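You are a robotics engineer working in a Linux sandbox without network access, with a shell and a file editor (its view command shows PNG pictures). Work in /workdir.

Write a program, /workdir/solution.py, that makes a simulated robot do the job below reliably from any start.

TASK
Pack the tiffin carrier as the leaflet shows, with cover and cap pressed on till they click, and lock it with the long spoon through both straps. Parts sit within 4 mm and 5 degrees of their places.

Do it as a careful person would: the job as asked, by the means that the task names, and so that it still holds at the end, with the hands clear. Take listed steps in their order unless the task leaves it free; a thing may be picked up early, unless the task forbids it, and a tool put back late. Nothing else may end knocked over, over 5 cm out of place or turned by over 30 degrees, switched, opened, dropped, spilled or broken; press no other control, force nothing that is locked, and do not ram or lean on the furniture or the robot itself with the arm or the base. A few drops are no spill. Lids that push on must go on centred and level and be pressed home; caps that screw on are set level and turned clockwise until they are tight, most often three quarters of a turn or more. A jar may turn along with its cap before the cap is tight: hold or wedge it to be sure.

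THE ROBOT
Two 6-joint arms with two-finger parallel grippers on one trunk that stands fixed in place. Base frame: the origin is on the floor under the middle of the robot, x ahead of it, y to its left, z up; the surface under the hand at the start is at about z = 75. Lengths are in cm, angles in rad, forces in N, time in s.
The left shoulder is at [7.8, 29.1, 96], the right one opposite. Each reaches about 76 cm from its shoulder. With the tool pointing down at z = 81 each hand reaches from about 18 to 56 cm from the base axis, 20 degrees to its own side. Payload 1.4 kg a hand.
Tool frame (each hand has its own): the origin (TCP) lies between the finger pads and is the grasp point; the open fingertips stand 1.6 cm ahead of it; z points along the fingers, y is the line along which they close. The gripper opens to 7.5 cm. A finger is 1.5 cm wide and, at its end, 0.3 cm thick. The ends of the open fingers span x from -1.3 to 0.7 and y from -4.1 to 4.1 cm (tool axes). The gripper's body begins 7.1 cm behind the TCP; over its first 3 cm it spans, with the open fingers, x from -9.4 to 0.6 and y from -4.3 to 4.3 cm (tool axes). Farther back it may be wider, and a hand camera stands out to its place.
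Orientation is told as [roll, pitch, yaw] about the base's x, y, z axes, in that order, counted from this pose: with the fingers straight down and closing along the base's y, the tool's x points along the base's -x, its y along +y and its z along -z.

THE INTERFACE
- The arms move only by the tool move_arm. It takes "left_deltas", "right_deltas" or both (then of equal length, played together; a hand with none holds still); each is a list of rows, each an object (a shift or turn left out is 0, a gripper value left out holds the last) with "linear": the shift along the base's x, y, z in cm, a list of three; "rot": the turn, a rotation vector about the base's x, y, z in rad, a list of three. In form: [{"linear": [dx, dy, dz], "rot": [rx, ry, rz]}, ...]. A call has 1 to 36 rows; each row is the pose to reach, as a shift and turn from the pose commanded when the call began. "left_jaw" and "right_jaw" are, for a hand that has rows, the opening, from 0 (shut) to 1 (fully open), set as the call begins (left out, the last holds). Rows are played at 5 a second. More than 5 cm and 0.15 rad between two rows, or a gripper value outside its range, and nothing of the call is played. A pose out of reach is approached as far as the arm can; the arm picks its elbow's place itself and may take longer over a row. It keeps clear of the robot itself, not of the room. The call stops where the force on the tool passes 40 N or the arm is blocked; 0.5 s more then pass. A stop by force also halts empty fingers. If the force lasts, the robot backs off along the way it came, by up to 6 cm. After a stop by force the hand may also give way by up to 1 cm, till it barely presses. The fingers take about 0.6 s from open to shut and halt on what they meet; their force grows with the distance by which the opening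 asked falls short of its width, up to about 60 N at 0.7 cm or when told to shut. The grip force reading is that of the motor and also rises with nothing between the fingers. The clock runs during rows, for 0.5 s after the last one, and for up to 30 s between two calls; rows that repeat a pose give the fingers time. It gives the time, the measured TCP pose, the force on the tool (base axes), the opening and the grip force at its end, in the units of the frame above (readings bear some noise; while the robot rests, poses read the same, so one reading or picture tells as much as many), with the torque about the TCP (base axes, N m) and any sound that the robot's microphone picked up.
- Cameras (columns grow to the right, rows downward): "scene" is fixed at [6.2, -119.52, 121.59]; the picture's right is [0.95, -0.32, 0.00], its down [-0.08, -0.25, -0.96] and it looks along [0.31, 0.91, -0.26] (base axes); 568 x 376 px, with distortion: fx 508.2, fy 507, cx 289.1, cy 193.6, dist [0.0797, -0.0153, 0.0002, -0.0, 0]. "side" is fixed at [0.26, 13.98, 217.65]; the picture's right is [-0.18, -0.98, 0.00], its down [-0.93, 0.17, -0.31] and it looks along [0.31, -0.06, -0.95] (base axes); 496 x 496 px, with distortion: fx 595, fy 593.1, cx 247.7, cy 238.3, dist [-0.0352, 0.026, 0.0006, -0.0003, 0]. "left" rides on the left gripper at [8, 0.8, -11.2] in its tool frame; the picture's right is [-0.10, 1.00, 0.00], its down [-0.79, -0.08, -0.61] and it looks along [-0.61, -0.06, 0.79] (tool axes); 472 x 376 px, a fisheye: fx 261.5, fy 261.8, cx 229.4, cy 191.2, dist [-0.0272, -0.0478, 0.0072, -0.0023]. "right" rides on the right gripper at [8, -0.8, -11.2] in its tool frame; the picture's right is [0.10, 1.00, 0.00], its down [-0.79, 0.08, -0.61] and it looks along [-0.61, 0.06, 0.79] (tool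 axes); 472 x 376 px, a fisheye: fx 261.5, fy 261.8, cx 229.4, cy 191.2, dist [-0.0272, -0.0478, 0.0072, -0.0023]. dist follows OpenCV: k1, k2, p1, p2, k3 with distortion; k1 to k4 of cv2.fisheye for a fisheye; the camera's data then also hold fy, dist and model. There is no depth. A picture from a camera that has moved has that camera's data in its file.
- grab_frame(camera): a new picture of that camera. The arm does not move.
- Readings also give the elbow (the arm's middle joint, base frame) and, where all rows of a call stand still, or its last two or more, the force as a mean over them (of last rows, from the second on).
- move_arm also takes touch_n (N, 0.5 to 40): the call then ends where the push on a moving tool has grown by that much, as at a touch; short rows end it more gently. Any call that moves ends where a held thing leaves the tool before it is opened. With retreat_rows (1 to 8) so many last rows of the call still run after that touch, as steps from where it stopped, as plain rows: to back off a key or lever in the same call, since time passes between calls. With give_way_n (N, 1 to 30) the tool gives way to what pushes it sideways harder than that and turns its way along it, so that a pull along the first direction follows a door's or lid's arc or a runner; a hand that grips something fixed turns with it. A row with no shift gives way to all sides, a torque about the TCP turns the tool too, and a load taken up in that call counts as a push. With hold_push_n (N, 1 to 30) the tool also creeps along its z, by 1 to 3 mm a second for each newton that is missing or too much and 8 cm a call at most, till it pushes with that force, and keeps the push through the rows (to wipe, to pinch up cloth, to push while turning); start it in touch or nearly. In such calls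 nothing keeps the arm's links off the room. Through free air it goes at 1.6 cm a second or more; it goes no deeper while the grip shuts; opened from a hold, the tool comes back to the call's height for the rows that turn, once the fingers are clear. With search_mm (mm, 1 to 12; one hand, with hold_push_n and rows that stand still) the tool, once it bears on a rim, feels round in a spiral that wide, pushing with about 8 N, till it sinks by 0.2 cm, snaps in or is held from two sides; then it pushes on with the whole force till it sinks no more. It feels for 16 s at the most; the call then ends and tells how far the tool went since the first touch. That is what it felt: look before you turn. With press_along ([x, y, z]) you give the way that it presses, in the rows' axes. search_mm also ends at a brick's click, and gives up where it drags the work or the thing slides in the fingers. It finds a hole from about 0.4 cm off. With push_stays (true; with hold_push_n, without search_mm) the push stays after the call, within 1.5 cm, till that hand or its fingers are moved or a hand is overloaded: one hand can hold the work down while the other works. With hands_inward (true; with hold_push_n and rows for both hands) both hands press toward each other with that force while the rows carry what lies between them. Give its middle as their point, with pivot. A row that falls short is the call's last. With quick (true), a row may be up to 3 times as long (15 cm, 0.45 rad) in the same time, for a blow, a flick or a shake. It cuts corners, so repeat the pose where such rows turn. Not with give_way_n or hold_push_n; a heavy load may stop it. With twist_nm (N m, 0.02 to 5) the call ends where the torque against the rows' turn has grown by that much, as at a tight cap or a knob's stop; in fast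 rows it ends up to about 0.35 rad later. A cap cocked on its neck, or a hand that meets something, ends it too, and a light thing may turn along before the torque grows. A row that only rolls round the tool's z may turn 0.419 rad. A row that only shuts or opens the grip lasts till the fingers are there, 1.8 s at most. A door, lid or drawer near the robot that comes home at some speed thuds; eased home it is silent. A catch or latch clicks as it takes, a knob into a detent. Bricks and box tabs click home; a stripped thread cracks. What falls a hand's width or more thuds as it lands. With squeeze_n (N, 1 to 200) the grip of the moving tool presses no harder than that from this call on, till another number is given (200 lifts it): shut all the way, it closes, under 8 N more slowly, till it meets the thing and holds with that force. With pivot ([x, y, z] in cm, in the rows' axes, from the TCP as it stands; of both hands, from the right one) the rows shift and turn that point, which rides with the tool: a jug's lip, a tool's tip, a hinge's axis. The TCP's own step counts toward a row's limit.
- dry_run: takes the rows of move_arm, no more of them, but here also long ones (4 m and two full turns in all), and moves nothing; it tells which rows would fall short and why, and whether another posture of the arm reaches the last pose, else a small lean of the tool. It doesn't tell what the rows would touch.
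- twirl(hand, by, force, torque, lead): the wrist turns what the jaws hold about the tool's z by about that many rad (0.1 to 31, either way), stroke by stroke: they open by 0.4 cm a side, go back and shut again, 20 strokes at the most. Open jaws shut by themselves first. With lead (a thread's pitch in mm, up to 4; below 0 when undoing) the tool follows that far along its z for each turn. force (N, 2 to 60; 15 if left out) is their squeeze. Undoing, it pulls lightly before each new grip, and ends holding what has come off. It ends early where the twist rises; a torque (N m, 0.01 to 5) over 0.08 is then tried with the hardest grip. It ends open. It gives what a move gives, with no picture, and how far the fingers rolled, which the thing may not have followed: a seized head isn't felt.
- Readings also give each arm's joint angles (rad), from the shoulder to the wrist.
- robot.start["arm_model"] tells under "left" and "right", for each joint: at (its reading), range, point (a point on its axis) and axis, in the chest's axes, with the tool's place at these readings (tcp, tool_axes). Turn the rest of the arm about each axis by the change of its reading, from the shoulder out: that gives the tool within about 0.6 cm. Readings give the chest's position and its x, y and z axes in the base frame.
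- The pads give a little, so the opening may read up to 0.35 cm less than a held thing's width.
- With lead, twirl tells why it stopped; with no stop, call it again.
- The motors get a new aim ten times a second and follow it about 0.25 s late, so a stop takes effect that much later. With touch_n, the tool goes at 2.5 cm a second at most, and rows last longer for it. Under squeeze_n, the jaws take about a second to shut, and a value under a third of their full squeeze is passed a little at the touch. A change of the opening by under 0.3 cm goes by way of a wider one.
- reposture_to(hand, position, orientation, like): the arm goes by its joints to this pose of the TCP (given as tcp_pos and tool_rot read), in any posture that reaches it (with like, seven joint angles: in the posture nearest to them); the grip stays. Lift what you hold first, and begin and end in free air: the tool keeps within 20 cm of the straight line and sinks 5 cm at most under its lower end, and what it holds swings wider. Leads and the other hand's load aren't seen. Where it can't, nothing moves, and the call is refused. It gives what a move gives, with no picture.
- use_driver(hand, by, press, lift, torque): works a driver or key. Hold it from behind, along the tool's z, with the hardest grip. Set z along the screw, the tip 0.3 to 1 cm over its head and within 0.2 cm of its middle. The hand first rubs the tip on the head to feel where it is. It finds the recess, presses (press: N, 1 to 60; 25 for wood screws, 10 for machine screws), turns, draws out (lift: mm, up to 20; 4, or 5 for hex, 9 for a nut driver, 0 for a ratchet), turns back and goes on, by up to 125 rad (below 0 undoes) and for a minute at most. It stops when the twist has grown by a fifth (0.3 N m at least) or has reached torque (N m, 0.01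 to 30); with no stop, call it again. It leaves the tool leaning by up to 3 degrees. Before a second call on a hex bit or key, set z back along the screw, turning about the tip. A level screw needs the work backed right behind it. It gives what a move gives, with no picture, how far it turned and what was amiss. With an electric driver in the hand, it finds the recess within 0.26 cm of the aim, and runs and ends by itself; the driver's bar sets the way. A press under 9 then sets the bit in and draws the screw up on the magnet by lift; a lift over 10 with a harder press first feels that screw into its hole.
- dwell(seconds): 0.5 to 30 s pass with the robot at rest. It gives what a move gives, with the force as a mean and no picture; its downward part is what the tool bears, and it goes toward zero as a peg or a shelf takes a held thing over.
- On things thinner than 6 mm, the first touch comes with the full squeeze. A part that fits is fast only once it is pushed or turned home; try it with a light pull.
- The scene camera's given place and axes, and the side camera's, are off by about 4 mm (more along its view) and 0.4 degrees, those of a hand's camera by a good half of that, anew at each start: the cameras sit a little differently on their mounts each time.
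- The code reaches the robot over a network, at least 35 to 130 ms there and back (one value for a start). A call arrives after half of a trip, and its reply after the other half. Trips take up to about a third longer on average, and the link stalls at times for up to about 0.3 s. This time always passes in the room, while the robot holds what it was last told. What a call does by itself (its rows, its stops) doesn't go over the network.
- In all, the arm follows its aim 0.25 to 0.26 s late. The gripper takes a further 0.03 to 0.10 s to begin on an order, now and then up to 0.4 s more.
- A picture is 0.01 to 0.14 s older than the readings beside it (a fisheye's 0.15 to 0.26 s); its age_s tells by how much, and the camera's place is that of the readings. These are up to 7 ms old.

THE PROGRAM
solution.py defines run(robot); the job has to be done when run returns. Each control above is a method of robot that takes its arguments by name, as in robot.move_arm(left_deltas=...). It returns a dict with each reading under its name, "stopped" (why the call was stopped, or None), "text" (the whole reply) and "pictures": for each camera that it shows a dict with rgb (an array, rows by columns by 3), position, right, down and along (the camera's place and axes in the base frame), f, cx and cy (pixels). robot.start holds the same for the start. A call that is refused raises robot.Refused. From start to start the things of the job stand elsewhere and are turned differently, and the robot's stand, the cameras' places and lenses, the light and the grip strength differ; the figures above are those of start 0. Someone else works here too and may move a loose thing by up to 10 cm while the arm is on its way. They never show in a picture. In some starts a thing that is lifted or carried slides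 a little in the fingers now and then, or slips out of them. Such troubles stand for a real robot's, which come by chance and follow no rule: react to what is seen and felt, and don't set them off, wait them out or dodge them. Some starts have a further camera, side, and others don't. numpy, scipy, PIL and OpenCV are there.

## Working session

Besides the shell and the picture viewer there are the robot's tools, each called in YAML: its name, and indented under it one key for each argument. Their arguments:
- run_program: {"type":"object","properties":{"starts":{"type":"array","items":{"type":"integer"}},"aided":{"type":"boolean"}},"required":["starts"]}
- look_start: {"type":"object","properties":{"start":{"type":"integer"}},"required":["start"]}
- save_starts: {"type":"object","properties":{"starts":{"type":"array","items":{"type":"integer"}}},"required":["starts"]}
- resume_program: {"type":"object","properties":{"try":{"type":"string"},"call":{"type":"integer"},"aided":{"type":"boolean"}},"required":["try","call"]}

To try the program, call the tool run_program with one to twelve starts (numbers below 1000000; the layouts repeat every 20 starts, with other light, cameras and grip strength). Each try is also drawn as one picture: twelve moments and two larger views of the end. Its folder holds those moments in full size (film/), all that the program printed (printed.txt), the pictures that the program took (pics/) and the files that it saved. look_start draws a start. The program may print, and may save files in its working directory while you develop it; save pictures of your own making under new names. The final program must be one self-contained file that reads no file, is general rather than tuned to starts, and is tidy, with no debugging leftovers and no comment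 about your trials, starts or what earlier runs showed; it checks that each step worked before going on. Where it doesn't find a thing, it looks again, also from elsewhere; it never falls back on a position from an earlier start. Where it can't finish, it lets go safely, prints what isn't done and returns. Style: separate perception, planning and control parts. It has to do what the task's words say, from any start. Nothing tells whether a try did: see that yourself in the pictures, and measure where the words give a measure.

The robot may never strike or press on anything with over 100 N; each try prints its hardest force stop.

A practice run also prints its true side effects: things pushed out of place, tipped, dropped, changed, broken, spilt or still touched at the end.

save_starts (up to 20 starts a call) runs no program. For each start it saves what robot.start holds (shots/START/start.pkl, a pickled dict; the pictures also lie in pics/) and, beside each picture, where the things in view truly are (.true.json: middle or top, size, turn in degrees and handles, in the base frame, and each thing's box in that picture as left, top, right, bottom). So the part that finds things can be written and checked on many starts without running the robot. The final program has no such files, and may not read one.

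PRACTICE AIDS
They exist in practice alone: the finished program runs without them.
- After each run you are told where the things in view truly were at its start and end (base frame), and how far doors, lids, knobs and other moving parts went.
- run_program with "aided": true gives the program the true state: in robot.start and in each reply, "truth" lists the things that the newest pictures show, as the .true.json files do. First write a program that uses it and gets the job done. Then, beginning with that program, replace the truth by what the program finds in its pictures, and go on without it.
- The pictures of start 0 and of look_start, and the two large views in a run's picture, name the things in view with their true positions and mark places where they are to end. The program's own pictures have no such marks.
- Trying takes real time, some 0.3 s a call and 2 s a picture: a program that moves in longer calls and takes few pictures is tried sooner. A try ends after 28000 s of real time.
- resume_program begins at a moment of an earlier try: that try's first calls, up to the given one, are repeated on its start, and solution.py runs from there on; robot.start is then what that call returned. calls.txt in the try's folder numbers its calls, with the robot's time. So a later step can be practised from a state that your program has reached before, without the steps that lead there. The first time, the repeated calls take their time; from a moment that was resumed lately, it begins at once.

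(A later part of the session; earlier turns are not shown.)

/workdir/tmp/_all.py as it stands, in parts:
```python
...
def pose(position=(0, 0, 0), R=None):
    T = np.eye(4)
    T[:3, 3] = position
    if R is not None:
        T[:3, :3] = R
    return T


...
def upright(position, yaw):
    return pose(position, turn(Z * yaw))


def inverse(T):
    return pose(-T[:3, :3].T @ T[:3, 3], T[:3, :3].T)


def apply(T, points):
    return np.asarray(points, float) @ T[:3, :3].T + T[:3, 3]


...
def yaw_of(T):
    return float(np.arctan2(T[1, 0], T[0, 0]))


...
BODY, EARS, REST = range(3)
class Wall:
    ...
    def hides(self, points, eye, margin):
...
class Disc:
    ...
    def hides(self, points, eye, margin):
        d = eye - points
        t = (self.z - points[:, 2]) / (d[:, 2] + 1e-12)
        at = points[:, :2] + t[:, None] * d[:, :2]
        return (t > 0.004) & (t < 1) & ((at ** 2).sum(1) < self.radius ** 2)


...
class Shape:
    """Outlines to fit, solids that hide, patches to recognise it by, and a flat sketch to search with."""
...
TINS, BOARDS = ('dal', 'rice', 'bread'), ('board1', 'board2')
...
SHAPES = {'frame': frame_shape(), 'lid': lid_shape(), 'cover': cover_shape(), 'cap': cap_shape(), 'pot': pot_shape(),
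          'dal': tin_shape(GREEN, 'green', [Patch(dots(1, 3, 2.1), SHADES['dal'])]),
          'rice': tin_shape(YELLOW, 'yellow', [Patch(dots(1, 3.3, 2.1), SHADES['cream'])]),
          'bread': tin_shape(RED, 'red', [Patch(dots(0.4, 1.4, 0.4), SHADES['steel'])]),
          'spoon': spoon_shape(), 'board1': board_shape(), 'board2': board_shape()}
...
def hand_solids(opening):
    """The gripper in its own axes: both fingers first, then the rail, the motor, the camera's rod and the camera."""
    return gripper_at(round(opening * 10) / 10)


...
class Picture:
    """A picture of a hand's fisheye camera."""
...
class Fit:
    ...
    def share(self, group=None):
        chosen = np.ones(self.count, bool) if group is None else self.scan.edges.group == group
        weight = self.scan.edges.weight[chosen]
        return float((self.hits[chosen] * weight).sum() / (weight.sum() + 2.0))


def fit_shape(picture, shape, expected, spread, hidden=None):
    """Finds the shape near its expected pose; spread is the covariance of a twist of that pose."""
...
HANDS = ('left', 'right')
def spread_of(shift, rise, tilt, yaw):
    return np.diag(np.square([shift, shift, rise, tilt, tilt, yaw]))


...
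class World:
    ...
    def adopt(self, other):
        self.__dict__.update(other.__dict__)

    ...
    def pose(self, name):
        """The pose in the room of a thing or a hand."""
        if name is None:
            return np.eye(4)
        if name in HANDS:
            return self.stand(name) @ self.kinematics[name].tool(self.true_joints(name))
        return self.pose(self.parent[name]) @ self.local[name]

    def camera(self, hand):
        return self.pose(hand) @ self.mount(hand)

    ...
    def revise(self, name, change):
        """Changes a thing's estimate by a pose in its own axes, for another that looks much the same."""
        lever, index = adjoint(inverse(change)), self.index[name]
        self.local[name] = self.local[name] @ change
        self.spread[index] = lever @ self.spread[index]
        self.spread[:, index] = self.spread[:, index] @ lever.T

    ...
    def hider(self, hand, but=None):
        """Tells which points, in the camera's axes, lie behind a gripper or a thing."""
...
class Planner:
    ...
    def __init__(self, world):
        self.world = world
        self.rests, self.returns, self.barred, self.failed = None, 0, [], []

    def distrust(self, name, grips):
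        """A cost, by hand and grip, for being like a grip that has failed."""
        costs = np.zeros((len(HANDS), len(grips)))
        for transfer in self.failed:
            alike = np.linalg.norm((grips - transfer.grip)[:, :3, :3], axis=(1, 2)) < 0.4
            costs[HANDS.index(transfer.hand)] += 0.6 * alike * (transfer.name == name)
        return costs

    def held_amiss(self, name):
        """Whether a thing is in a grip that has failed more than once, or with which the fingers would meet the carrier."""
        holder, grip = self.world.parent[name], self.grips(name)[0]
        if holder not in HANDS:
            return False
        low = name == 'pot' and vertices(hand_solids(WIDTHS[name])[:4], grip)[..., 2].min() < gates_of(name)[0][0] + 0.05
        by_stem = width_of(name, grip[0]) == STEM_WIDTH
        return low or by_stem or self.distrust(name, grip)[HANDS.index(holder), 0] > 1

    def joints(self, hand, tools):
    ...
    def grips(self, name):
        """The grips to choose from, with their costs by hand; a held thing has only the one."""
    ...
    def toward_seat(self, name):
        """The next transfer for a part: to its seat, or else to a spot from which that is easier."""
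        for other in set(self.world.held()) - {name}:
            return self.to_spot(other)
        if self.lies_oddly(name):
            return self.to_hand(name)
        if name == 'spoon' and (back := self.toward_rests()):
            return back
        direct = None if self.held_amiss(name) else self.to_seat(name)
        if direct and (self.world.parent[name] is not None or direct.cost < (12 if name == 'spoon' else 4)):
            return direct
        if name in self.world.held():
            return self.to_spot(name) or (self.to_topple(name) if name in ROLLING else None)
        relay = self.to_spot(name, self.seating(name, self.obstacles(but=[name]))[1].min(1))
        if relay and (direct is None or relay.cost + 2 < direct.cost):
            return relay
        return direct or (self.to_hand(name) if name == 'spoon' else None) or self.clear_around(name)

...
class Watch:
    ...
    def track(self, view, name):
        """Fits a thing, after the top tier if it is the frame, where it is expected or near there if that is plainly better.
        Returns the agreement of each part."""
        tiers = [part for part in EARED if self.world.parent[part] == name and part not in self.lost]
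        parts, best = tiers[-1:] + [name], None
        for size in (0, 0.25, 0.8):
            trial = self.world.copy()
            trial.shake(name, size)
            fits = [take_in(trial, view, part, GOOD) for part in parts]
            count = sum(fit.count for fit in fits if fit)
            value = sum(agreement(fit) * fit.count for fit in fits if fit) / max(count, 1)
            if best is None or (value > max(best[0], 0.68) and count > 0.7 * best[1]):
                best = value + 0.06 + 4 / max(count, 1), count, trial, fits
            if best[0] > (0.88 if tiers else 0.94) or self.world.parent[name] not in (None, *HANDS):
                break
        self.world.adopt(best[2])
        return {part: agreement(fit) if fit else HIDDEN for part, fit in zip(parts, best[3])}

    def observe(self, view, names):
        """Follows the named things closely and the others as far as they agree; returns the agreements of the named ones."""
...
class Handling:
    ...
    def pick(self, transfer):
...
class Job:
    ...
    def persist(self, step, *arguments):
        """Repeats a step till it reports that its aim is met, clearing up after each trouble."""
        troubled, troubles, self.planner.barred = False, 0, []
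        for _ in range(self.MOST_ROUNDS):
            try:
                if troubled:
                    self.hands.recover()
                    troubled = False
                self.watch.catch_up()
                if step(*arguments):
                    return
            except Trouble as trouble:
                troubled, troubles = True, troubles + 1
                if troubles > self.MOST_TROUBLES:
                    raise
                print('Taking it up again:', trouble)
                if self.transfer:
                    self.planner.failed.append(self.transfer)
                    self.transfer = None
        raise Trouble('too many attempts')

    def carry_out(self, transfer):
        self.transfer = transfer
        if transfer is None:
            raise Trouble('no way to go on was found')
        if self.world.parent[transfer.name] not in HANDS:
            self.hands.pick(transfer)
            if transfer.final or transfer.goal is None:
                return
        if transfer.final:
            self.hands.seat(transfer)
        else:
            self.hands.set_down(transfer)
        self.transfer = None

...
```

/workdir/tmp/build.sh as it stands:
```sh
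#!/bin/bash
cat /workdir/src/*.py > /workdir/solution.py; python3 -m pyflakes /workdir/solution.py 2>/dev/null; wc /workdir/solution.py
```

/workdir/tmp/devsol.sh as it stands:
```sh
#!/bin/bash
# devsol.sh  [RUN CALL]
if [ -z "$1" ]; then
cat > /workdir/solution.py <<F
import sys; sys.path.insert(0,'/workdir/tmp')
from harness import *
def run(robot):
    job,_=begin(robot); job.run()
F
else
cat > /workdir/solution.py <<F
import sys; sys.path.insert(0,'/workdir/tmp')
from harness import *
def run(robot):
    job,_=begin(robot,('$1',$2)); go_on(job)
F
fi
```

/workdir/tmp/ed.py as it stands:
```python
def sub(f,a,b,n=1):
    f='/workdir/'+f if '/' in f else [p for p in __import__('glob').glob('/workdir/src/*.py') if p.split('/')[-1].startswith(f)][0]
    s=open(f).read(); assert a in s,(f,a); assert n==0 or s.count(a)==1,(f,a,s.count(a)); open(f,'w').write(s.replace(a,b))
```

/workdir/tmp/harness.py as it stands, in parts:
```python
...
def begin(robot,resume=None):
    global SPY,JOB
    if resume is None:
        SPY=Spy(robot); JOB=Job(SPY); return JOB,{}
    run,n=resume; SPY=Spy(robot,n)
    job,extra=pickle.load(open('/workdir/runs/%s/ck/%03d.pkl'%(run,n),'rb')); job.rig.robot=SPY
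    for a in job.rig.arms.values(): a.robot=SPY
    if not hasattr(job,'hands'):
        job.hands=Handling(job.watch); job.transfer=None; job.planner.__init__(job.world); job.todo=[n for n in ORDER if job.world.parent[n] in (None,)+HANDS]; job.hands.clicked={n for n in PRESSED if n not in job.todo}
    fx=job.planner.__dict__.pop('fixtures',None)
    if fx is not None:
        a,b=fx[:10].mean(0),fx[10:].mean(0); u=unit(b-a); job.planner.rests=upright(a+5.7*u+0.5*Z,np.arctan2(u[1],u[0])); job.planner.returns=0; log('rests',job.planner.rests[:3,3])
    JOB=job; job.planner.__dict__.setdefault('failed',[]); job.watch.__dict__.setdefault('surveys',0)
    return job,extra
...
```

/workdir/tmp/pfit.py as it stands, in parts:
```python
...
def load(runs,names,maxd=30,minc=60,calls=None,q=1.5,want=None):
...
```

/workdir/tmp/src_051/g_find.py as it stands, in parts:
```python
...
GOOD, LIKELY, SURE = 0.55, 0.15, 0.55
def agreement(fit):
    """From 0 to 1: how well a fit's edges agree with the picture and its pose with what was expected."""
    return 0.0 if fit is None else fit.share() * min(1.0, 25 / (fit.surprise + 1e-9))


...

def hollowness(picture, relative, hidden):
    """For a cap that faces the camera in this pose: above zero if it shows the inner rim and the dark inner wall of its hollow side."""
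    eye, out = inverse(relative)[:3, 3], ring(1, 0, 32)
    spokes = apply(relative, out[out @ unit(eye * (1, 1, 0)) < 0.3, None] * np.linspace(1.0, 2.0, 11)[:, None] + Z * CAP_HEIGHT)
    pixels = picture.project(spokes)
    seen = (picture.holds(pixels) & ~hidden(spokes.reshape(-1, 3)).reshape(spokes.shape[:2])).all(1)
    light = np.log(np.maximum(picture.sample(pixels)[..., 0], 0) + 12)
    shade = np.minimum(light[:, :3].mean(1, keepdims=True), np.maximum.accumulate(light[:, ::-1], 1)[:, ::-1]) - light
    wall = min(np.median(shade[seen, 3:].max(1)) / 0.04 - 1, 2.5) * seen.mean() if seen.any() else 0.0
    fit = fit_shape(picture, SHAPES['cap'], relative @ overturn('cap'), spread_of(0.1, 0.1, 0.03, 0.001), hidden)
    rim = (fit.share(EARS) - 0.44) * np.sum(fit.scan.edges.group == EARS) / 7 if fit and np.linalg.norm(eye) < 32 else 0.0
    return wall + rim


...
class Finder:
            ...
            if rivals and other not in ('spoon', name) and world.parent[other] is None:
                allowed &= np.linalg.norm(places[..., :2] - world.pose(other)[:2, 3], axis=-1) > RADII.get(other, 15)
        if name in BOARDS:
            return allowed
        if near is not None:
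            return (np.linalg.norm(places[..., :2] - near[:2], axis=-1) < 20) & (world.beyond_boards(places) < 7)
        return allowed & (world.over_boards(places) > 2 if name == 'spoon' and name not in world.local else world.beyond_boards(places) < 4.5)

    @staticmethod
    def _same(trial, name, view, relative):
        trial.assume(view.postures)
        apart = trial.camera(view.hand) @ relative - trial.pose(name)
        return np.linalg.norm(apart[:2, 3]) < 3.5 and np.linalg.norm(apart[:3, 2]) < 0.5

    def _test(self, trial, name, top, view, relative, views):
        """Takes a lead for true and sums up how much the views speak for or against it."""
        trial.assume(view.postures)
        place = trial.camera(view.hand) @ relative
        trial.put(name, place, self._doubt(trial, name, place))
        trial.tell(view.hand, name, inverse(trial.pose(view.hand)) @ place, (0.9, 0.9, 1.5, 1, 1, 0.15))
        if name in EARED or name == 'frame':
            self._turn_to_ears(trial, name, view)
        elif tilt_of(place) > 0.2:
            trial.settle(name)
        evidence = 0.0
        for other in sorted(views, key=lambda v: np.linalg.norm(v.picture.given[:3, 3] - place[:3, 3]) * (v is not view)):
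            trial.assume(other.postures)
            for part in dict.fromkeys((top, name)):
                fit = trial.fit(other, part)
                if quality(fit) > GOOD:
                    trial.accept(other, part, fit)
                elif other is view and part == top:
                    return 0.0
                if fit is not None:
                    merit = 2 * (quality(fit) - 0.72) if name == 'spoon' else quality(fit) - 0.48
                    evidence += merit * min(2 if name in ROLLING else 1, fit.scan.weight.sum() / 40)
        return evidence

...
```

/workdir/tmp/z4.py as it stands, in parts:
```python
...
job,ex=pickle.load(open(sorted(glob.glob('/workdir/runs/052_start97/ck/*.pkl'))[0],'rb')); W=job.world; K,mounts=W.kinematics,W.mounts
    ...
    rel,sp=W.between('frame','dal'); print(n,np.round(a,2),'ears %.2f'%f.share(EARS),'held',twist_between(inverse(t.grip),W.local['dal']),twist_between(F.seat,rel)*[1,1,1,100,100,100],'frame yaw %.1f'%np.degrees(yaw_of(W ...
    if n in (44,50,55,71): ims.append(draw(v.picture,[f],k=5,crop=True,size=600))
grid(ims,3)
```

View /workdir/tmp/a.jpg

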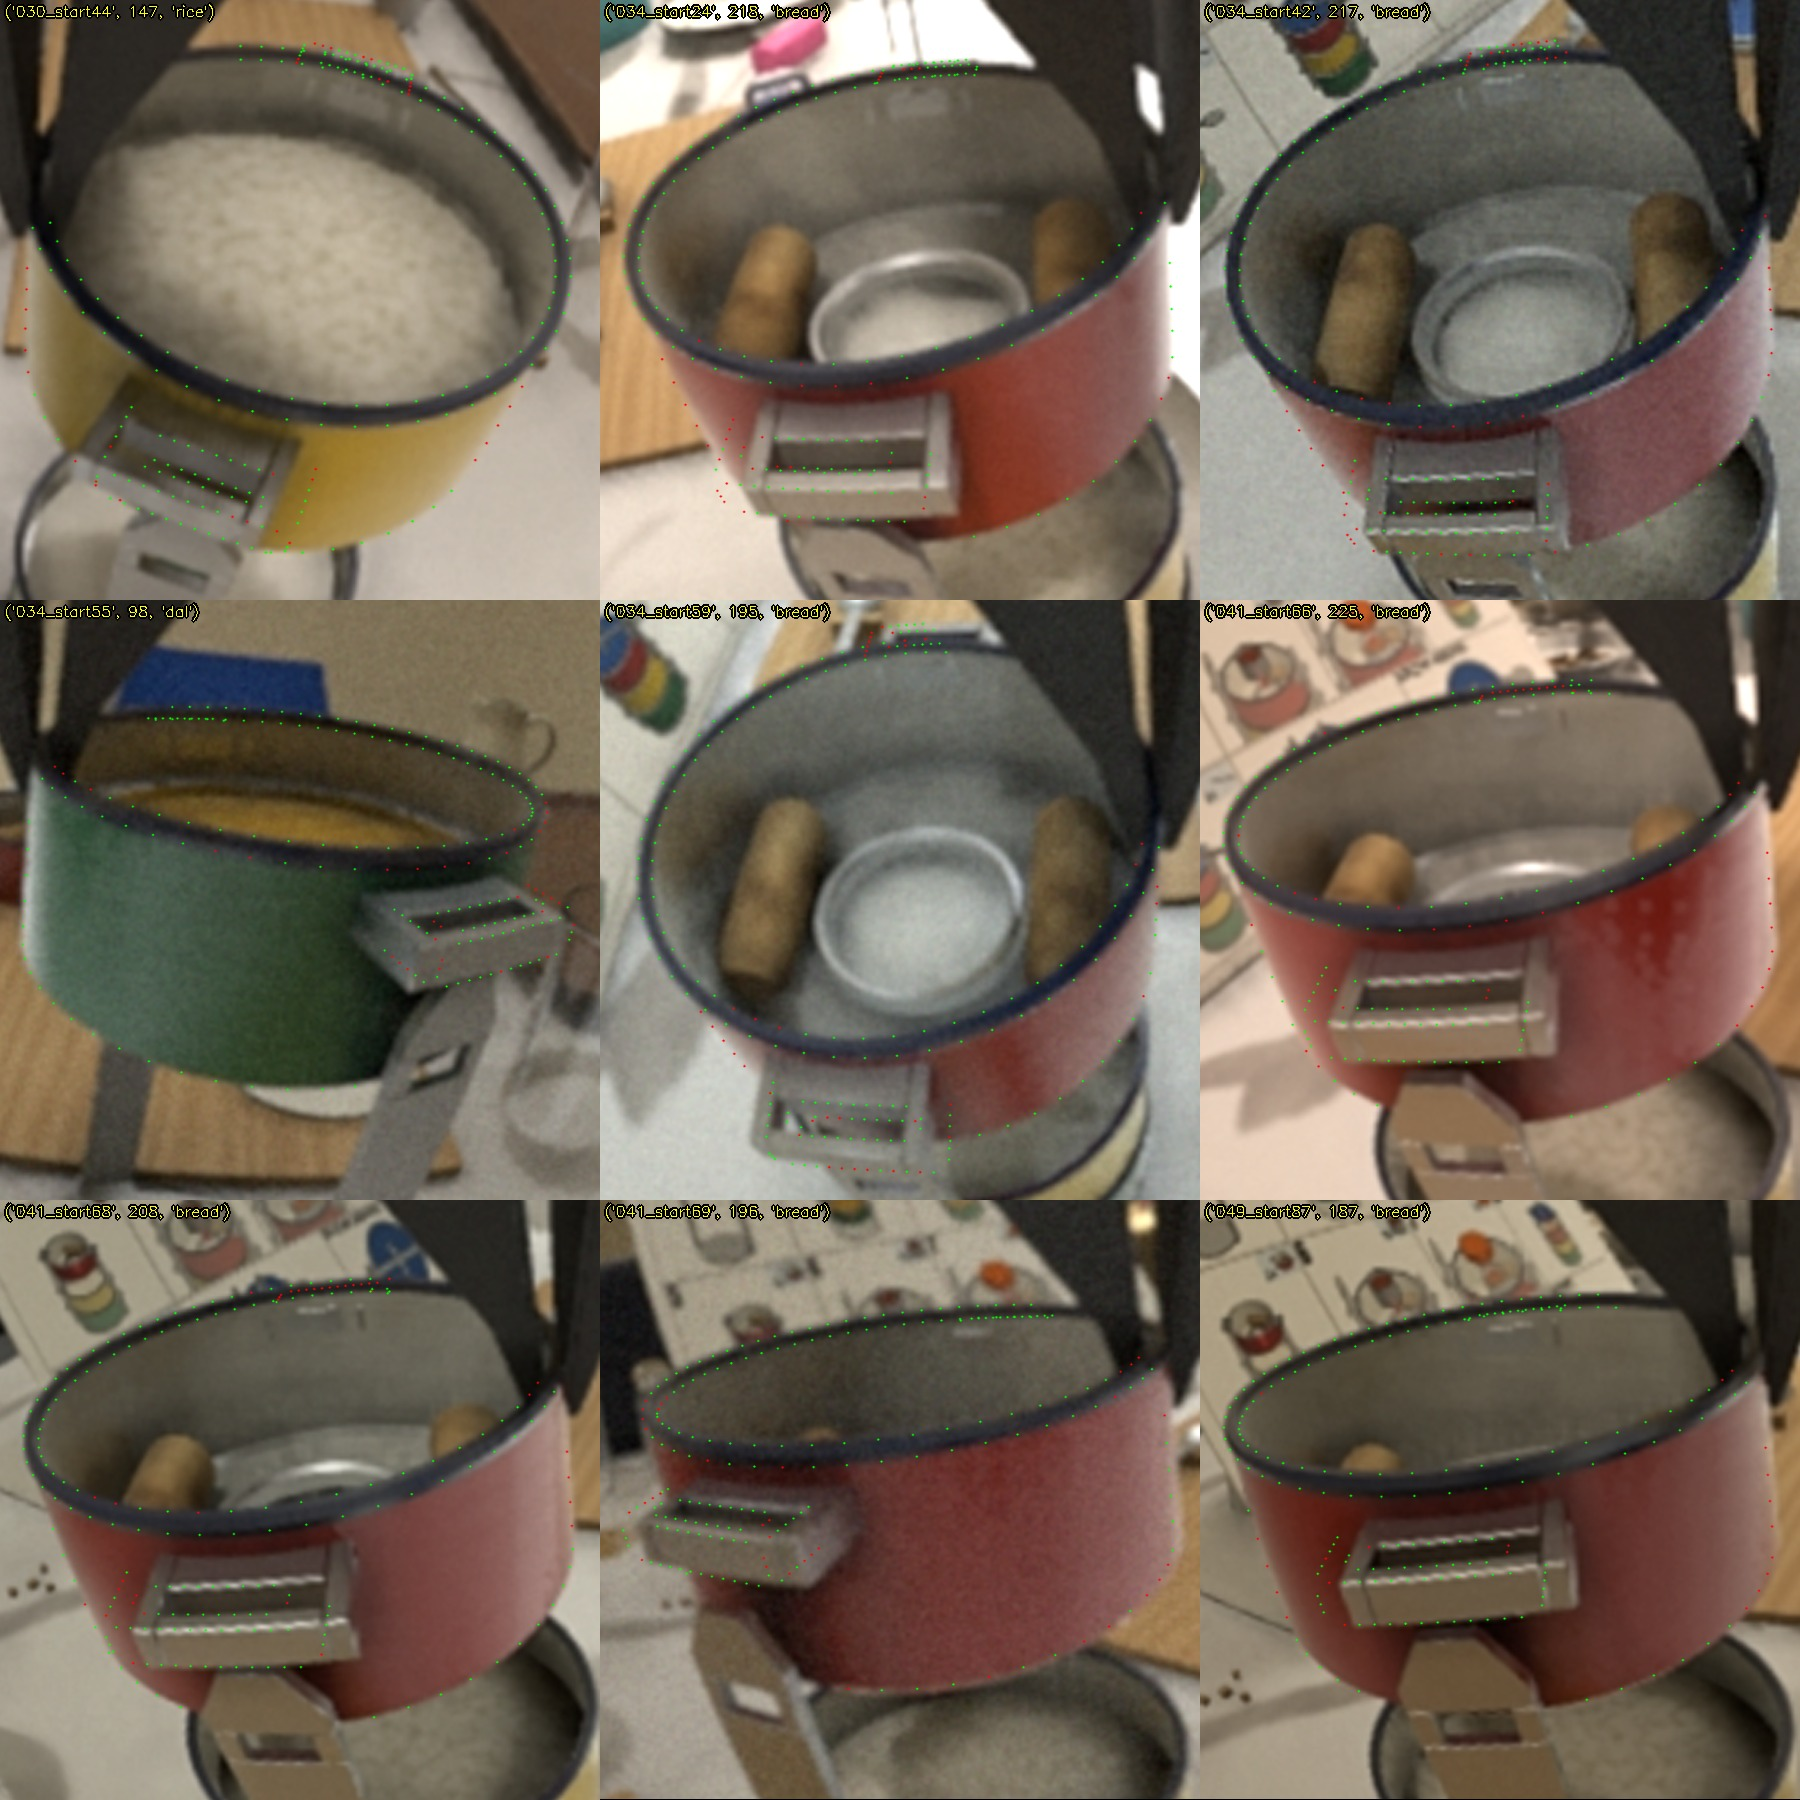

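```bash
cd /workdir/tmp; export OMP_NUM_THREADS=1 OPENBLAS_NUM_THREADS=1; cat > y2.py <<'E'
from dev import *
from multiprocessing import Pool
o=[r for r in pickle.load(open('yaws.pkl','rb'))]
def one(r):
    h,data,fits,poses,C,things,po=pickle.load(open(f'/workdir/runs/{r[0]}/dbg/{r[1]:03d}.pkl','rb'))
    pic=Picture(h,data); n=r[2]; rel=inverse(C)@poses[n]
    blockers=[(Shape([],hand_solids(po[h].opening)[:7]),poses[h])]+[(SHAPES[k],poses[k]) for k in poses if k in SHAPES and k!=n and k not in BOARDS]
    def hidden(points):
        b=np.zeros(len(points),bool)
        for s,p in blockers:
            f=inverse(p)@C; b|=s.hides(apply(f,points),f[:3,3],margin=0.2)
        return b
    out=[]; t=time.process_time()
    for y in np.arange(-.2,.21,.05):
        f=fit_shape(pic,SHAPES[n],rel@upright((0,0,0),y),spread_of(.05,.05,.01,.025),hidden)
        out.append((np.degrees(yaw_of(inverse(rel)@f.relative)),f.share(),f.share(EARS),f.score) if f else (0,0,0,0))
    return r,np.array(out),time.process_time()-t
with Pool(2) as p: R=p.map(one,o,10)
pickle.dump(R,open('yaws2.pkl','wb'))
E
time python y2.py; cat > y3.py <<'E'
import pickle,numpy as np
R=pickle.load(open('yaws2.pkl','rb')); print('time',np.mean([r[2] for r in R]))
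for kind in ('tin','lid'):
  S=[r for r in R if (r[0][2]=='lid')==(kind=='lid')]
  bins=[0,1,2,3,4,6,90]; print(kind,'before',np.histogram([abs(r[0][5]) for r in S],bins)[0])
  for nm,key,ms in (('score',lambda a:a[:,3],(0,2,4,6)),('shares',lambda a:a[:,1]+a[:,2],(0,.03,.06,.1))):
    for m in ms:
        e=[];sw=0
        for r,a,_ in S:
            k=key(a); b=np.argmax(k); go=k[b]>k[4]+m and abs(a[b,0])>1.5; sw+=go
            e.append(abs(r[5]+(a[b,0] if go else 0)))
        print(' ',nm,m,np.histogram(e,bins)[0],'switched',sw,'worse',sum(x>abs(r[0][5])+.5 for x,r in zip(e,S)))
E
python y3.py
```

```text
time 0.17469543902421658
tin before [416  39  14  23  45   0]
  score 0 [477  51   2   3   0   4] switched 88 worse 7
  score 2 [479  51   4   2   0   1] switched 78 worse 1
  score 4 [471  51   9   6   0   0] switched 67 worse 0
  score 6 [463  51  13   8   2   0] switched 59 worse 0
  shares 0 [478  52   3   4   0   0] switched 81 worse 3
  shares 0.03 [476  51   6   4   0   0] switched 72 worse 0
  shares 0.06 [475  51   7   4   0   0] switched 71 worse 0
  shares 0.1 [463  50  12   8   4   0] switched 58 worse 0
lid before [165   0   0   0   0   0]
  score 0 [162   3   0   0   0   0] switched 3 worse 3
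  score 2 [164   1   0   0   0   0] switched 1 worse 1
  score 4 [165   0   0   0   0   0] switched 0 worse 0
  score 6 [165   0   0   0   0   0] switched 0 worse 0
  shares 0 [161   2   2   0   0   0] switched 4 worse 4
  shares 0.03 [164   0   1   0   0   0] switched 1 worse 1
  shares 0.06 [165   0   0   0   0   0] switched 0 worse 0
  shares 0.1 [165   0   0   0   0   0] switched 0 worse 0
real	1m7.851s
user	2m11.635s
sys	0m1.533s
```

```bash
cd /workdir/tmp; export OMP_NUM_THREADS=1 OPENBLAS_NUM_THREADS=1; cat > e.py <<'E'
from ed import sub
sub('g_','''

    @staticmethod
    def _turn_to_ears(trial, name, view):
        fit = trial.fit(view, name)
        if fit is None:
            return
        hidden, spread = trial.hider(view.hand, name), spread_of(0.1, 0.1, 0.015, 0.12)
        fits = [fit_shape(view.picture, SHAPES[name], fit.relative @ upright((0, 0, 0), yaw), spread, hidden)
                for yaw in np.arange(12) * np.pi / 12]
        best = max(filter(None, fits), key=lambda f: f.share() + f.share(EARS), default=fit)
        trial.revise(name, upright((0, 0, 0), yaw_of(inverse(trial.pose(name)) @ trial.camera(view.hand) @ best.relative)))
''','\n')
sub('g_','''            self._turn_to_ears(trial, name, view)
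''','''            turn_to_ears(trial, view, name, np.arange(12) * np.pi / 12, -np.inf)
''')
sub('g_','''def hollowness(''','''def turn_to_ears(world, view, name, yaws, margin):
    """Tries some evenly spaced turns of a thing about its own axis, and takes the best if its ears or straps agree better by a margin."""
    def merit(fit):
        return fit.share() + fit.share(EARS)

    plain = world.fit(view, name)
    if plain is None:
        return
    hidden, spread = world.hider(view.hand, name), spread_of(0.1, 0.1, 0.015, 0.46 * (yaws[1] - yaws[0]))
    fits = [fit_shape(view.picture, SHAPES[name], plain.relative @ upright((0, 0, 0), yaw), spread, hidden) for yaw in yaws]
    best = max(filter(None, fits), key=merit, default=plain)
    if merit(best) > merit(plain) + margin:
        world.revise(name, upright((0, 0, 0), yaw_of(inverse(world.pose(name)) @ world.camera(view.hand) @ best.relative)))


def hollowness(''')
sub('m_','''        self.world.adopt(best[2])
''','''        self.world.adopt(best[2])
        if name in TINS and agreement(best[3][-1]) > GOOD and self.world.parent[name] in HANDS:
            turn_to_ears(self.world, view, name, np.linspace(-0.2, 0.2, 9), 0.05)
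''')
sub('i_','''        self.rests, self.returns, self.barred, self.failed = None, 0, [], []
''','''        self.rests, self.returns, self.barred = None, 0, []
        self.failed, self.setbacks, self.relayed = [], 0, []

    def note_failure(self, transfer):
        self.failed.append(transfer)
        self.setbacks += 1
''')
sub('i_','''"""Whether a thing is in a grip that has failed more than once, or with which the fingers would meet the carrier."""
        holder, grip = self.world.parent[name], self.grips(name)[0]
        if holder not in HANDS:
            return False
''','''"""Whether a thing has met more than one setback since it was taken up, or is held so that the fingers would meet the carrier."""
        if self.world.parent[name] not in HANDS:
            return False
        grip = self.grips(name)[0]
''')
sub('i_','''        return low or by_stem or self.distrust(name, grip)[HANDS.index(holder), 0] > 1
''','''        return low or by_stem or self.setbacks > 1
''')
sub('i_','''        if relay and (direct is None or relay.cost + 2 < direct.cost):
''','''        if relay and (direct is None or relay.cost + 2 + 4 * self.relayed.count(name) < direct.cost):
            self.relayed.append(name)
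''')
sub('p_','''self.planner.failed.append(self.transfer)''','''self.planner.note_failure(self.transfer)''')
sub('p_','''            self.hands.pick(transfer)
''','''            self.planner.setbacks = 0
            self.hands.pick(transfer)
''')
sub('/workdir/tmp/harness.py'[9:],"job.planner.__dict__.setdefault('failed',[]);","job.planner.__dict__.setdefault('failed',[]); job.planner.__dict__.setdefault('setbacks',0); job.planner.__dict__.setdefault('relayed',[]);")
E
python e.py; tail -5 ../src/g_find.py; sed -i "s/(44,50,55,71)/(44,50,55,71)/" z4.py; python z4.py 2>&1 | tail -11
```

```text
            return spread_of(10, 0.02, 0.001, 1)
        if name == 'spoon':
            return spread_of(10, 0.05, 0.005, 1) if abs(place[2, 3] - TABLE - SPOON_REST) < 0.1 else spread_of(10, 0.5, 0.08, 1)
        level = rest is not None and abs(rest[2, 3] - place[2, 3]) < 0.6
        return spread_of(10, 0.5 if place[2, 3] < TABLE + 1 else 0.9, 0.02 if level else 0.2, 0.001 if name in ROUND else 1)
37 [0.8751722819316079] yaw 151.28272966091333 ears 0.89 [-1.61 -0.12 -1.73 -0.    0.01 -0.  ]
44 [0.82] ears 0.96 held [0.47 0.1  0.02 0.   0.03 0.17] [ 21.96  15.43   2.92  -1.4    2.45 121.67] frame yaw 90.9
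50 [0.91 0.9 ] ears 0.93 held [0.43 0.07 0.01 0.   0.04 0.18] [-0.19 -0.1  16.25 -0.47  0.14 11.1 ] frame yaw 91.1
52 [0.9  0.92] ears 0.93 held [ 0.41  0.06  0.   -0.    0.04  0.18] [-0.15 -0.   14.34 -0.3  -0.53 10.23] frame yaw 91.1
55 [0.93 0.92] ears 0.93 held [ 0.42  0.05  0.   -0.    0.04  0.18] [-0.01 -0.05 12.52  0.5  -0.19 10.86] frame yaw 91.2
57 [0.93 0.92] ears 0.94 held [ 0.44  0.04  0.02 -0.    0.04  0.18] [-0.32 -0.67 11.76 -2.61  1.79 10.67] frame yaw 91.2
60 [0.91 0.94] ears 0.93 held [ 0.42  0.03  0.01 -0.    0.04  0.18] [ 0.16  0.11 12.05  0.56 -0.61 10.37] frame yaw 91.3
63 [0.94 0.93] ears 0.92 held [ 0.42  0.03 -0.   -0.    0.04  0.18] [ 0.25 -0.02 12.71  0.18 -0.58 10.85] frame yaw 91.3
67 [0.92 0.92] ears 0.93 held [ 0.42  0.04 -0.   -0.    0.04  0.18] [ 0.09  0.2  12.43  1.7  -0.15 10.72] frame yaw 91.3
69 [0.91 0.93] ears 0.92 held [ 0.42  0.05  0.   -0.    0.04  0.18] [ 0.18  0.09 12.44  1.13 -0.69 10.78] frame yaw 91.3
71 [0.92 0.9 ] ears 0.93 held [ 0.47 -0.    0.07 -0.01  0.03  0.18] [-0.1  -0.52 11.81 -2.94  0.24 10.62] frame yaw 91.4
```

View /workdir/tmp/a.jpg

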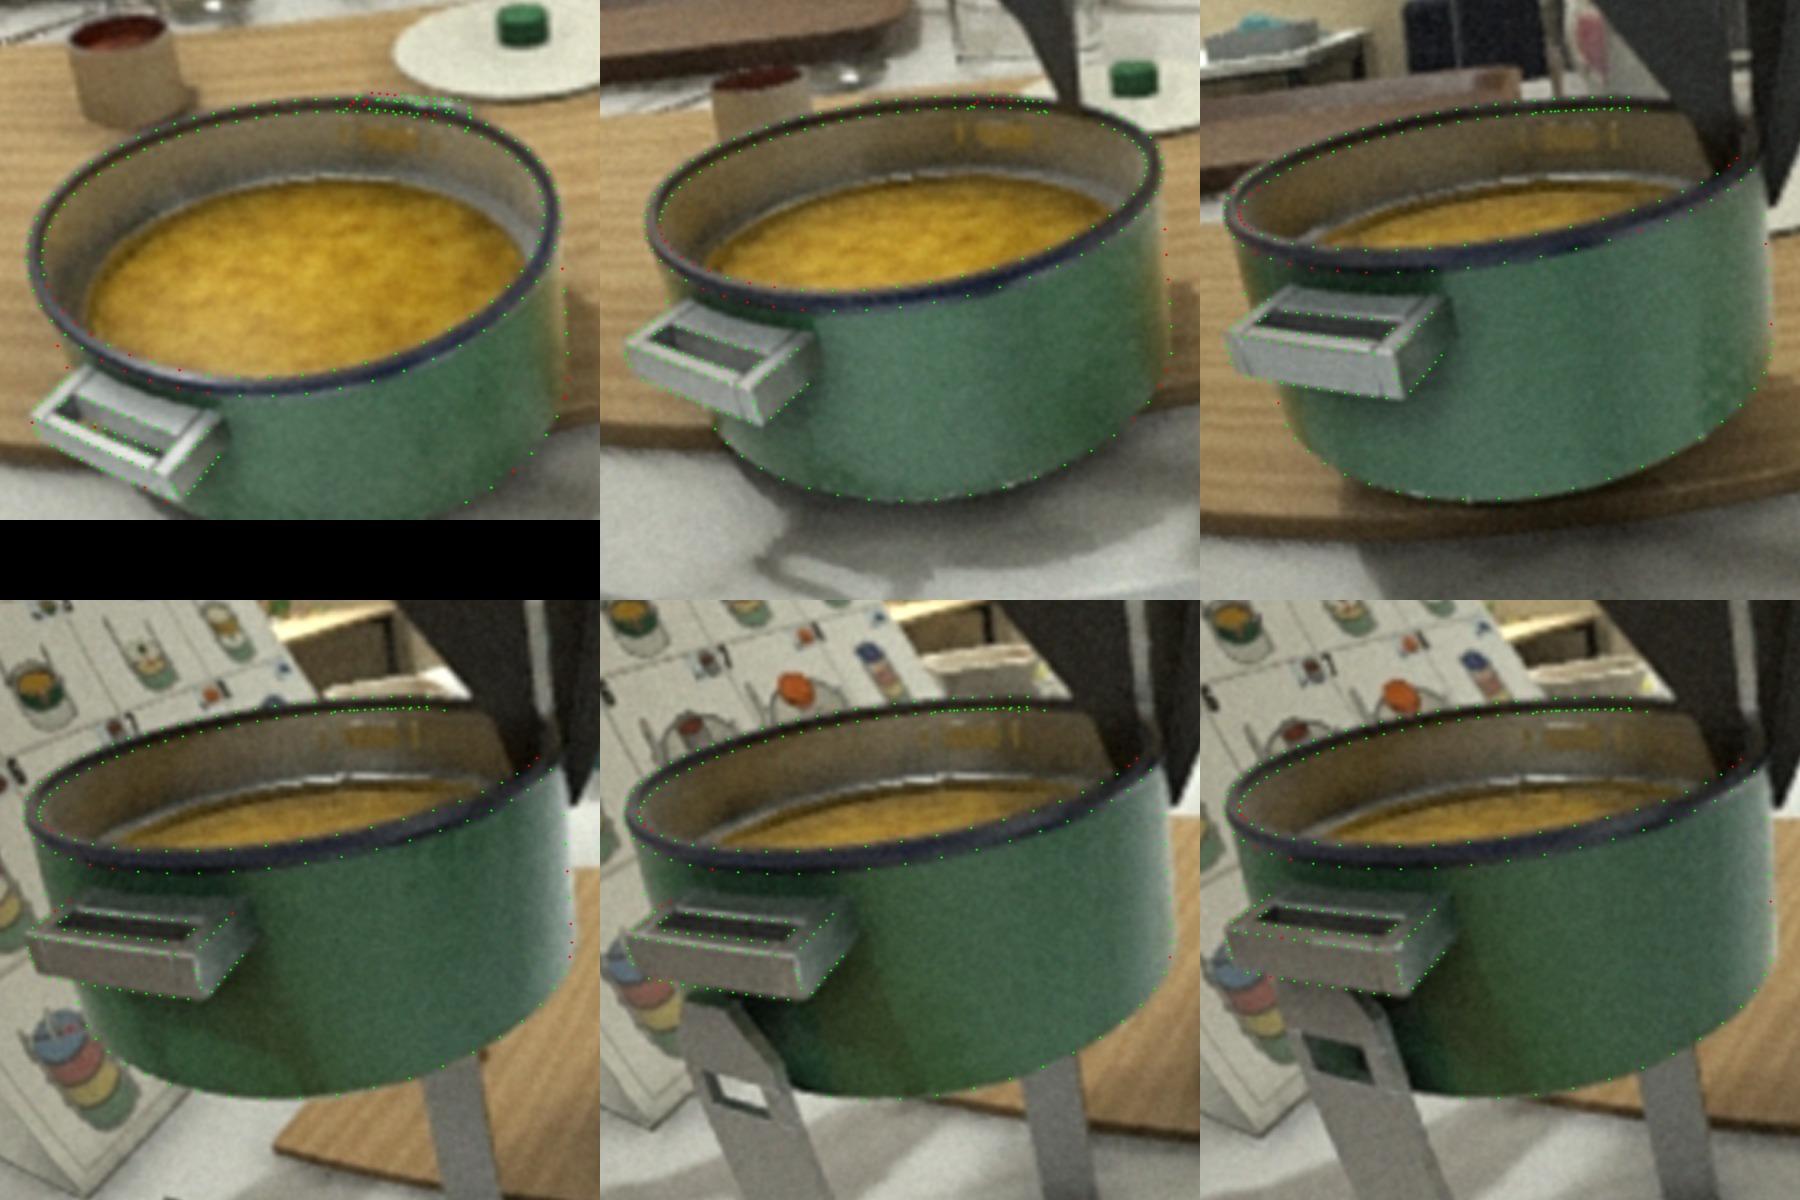

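```bash
cd /workdir; sh tmp/build.sh; python -m pyflakes solution.py 2>&1 | head; bash tmp/devsol.sh
```

```text
  2963  18242 155956 /workdir/solution.py
python3.13: No module named pyflakes
```

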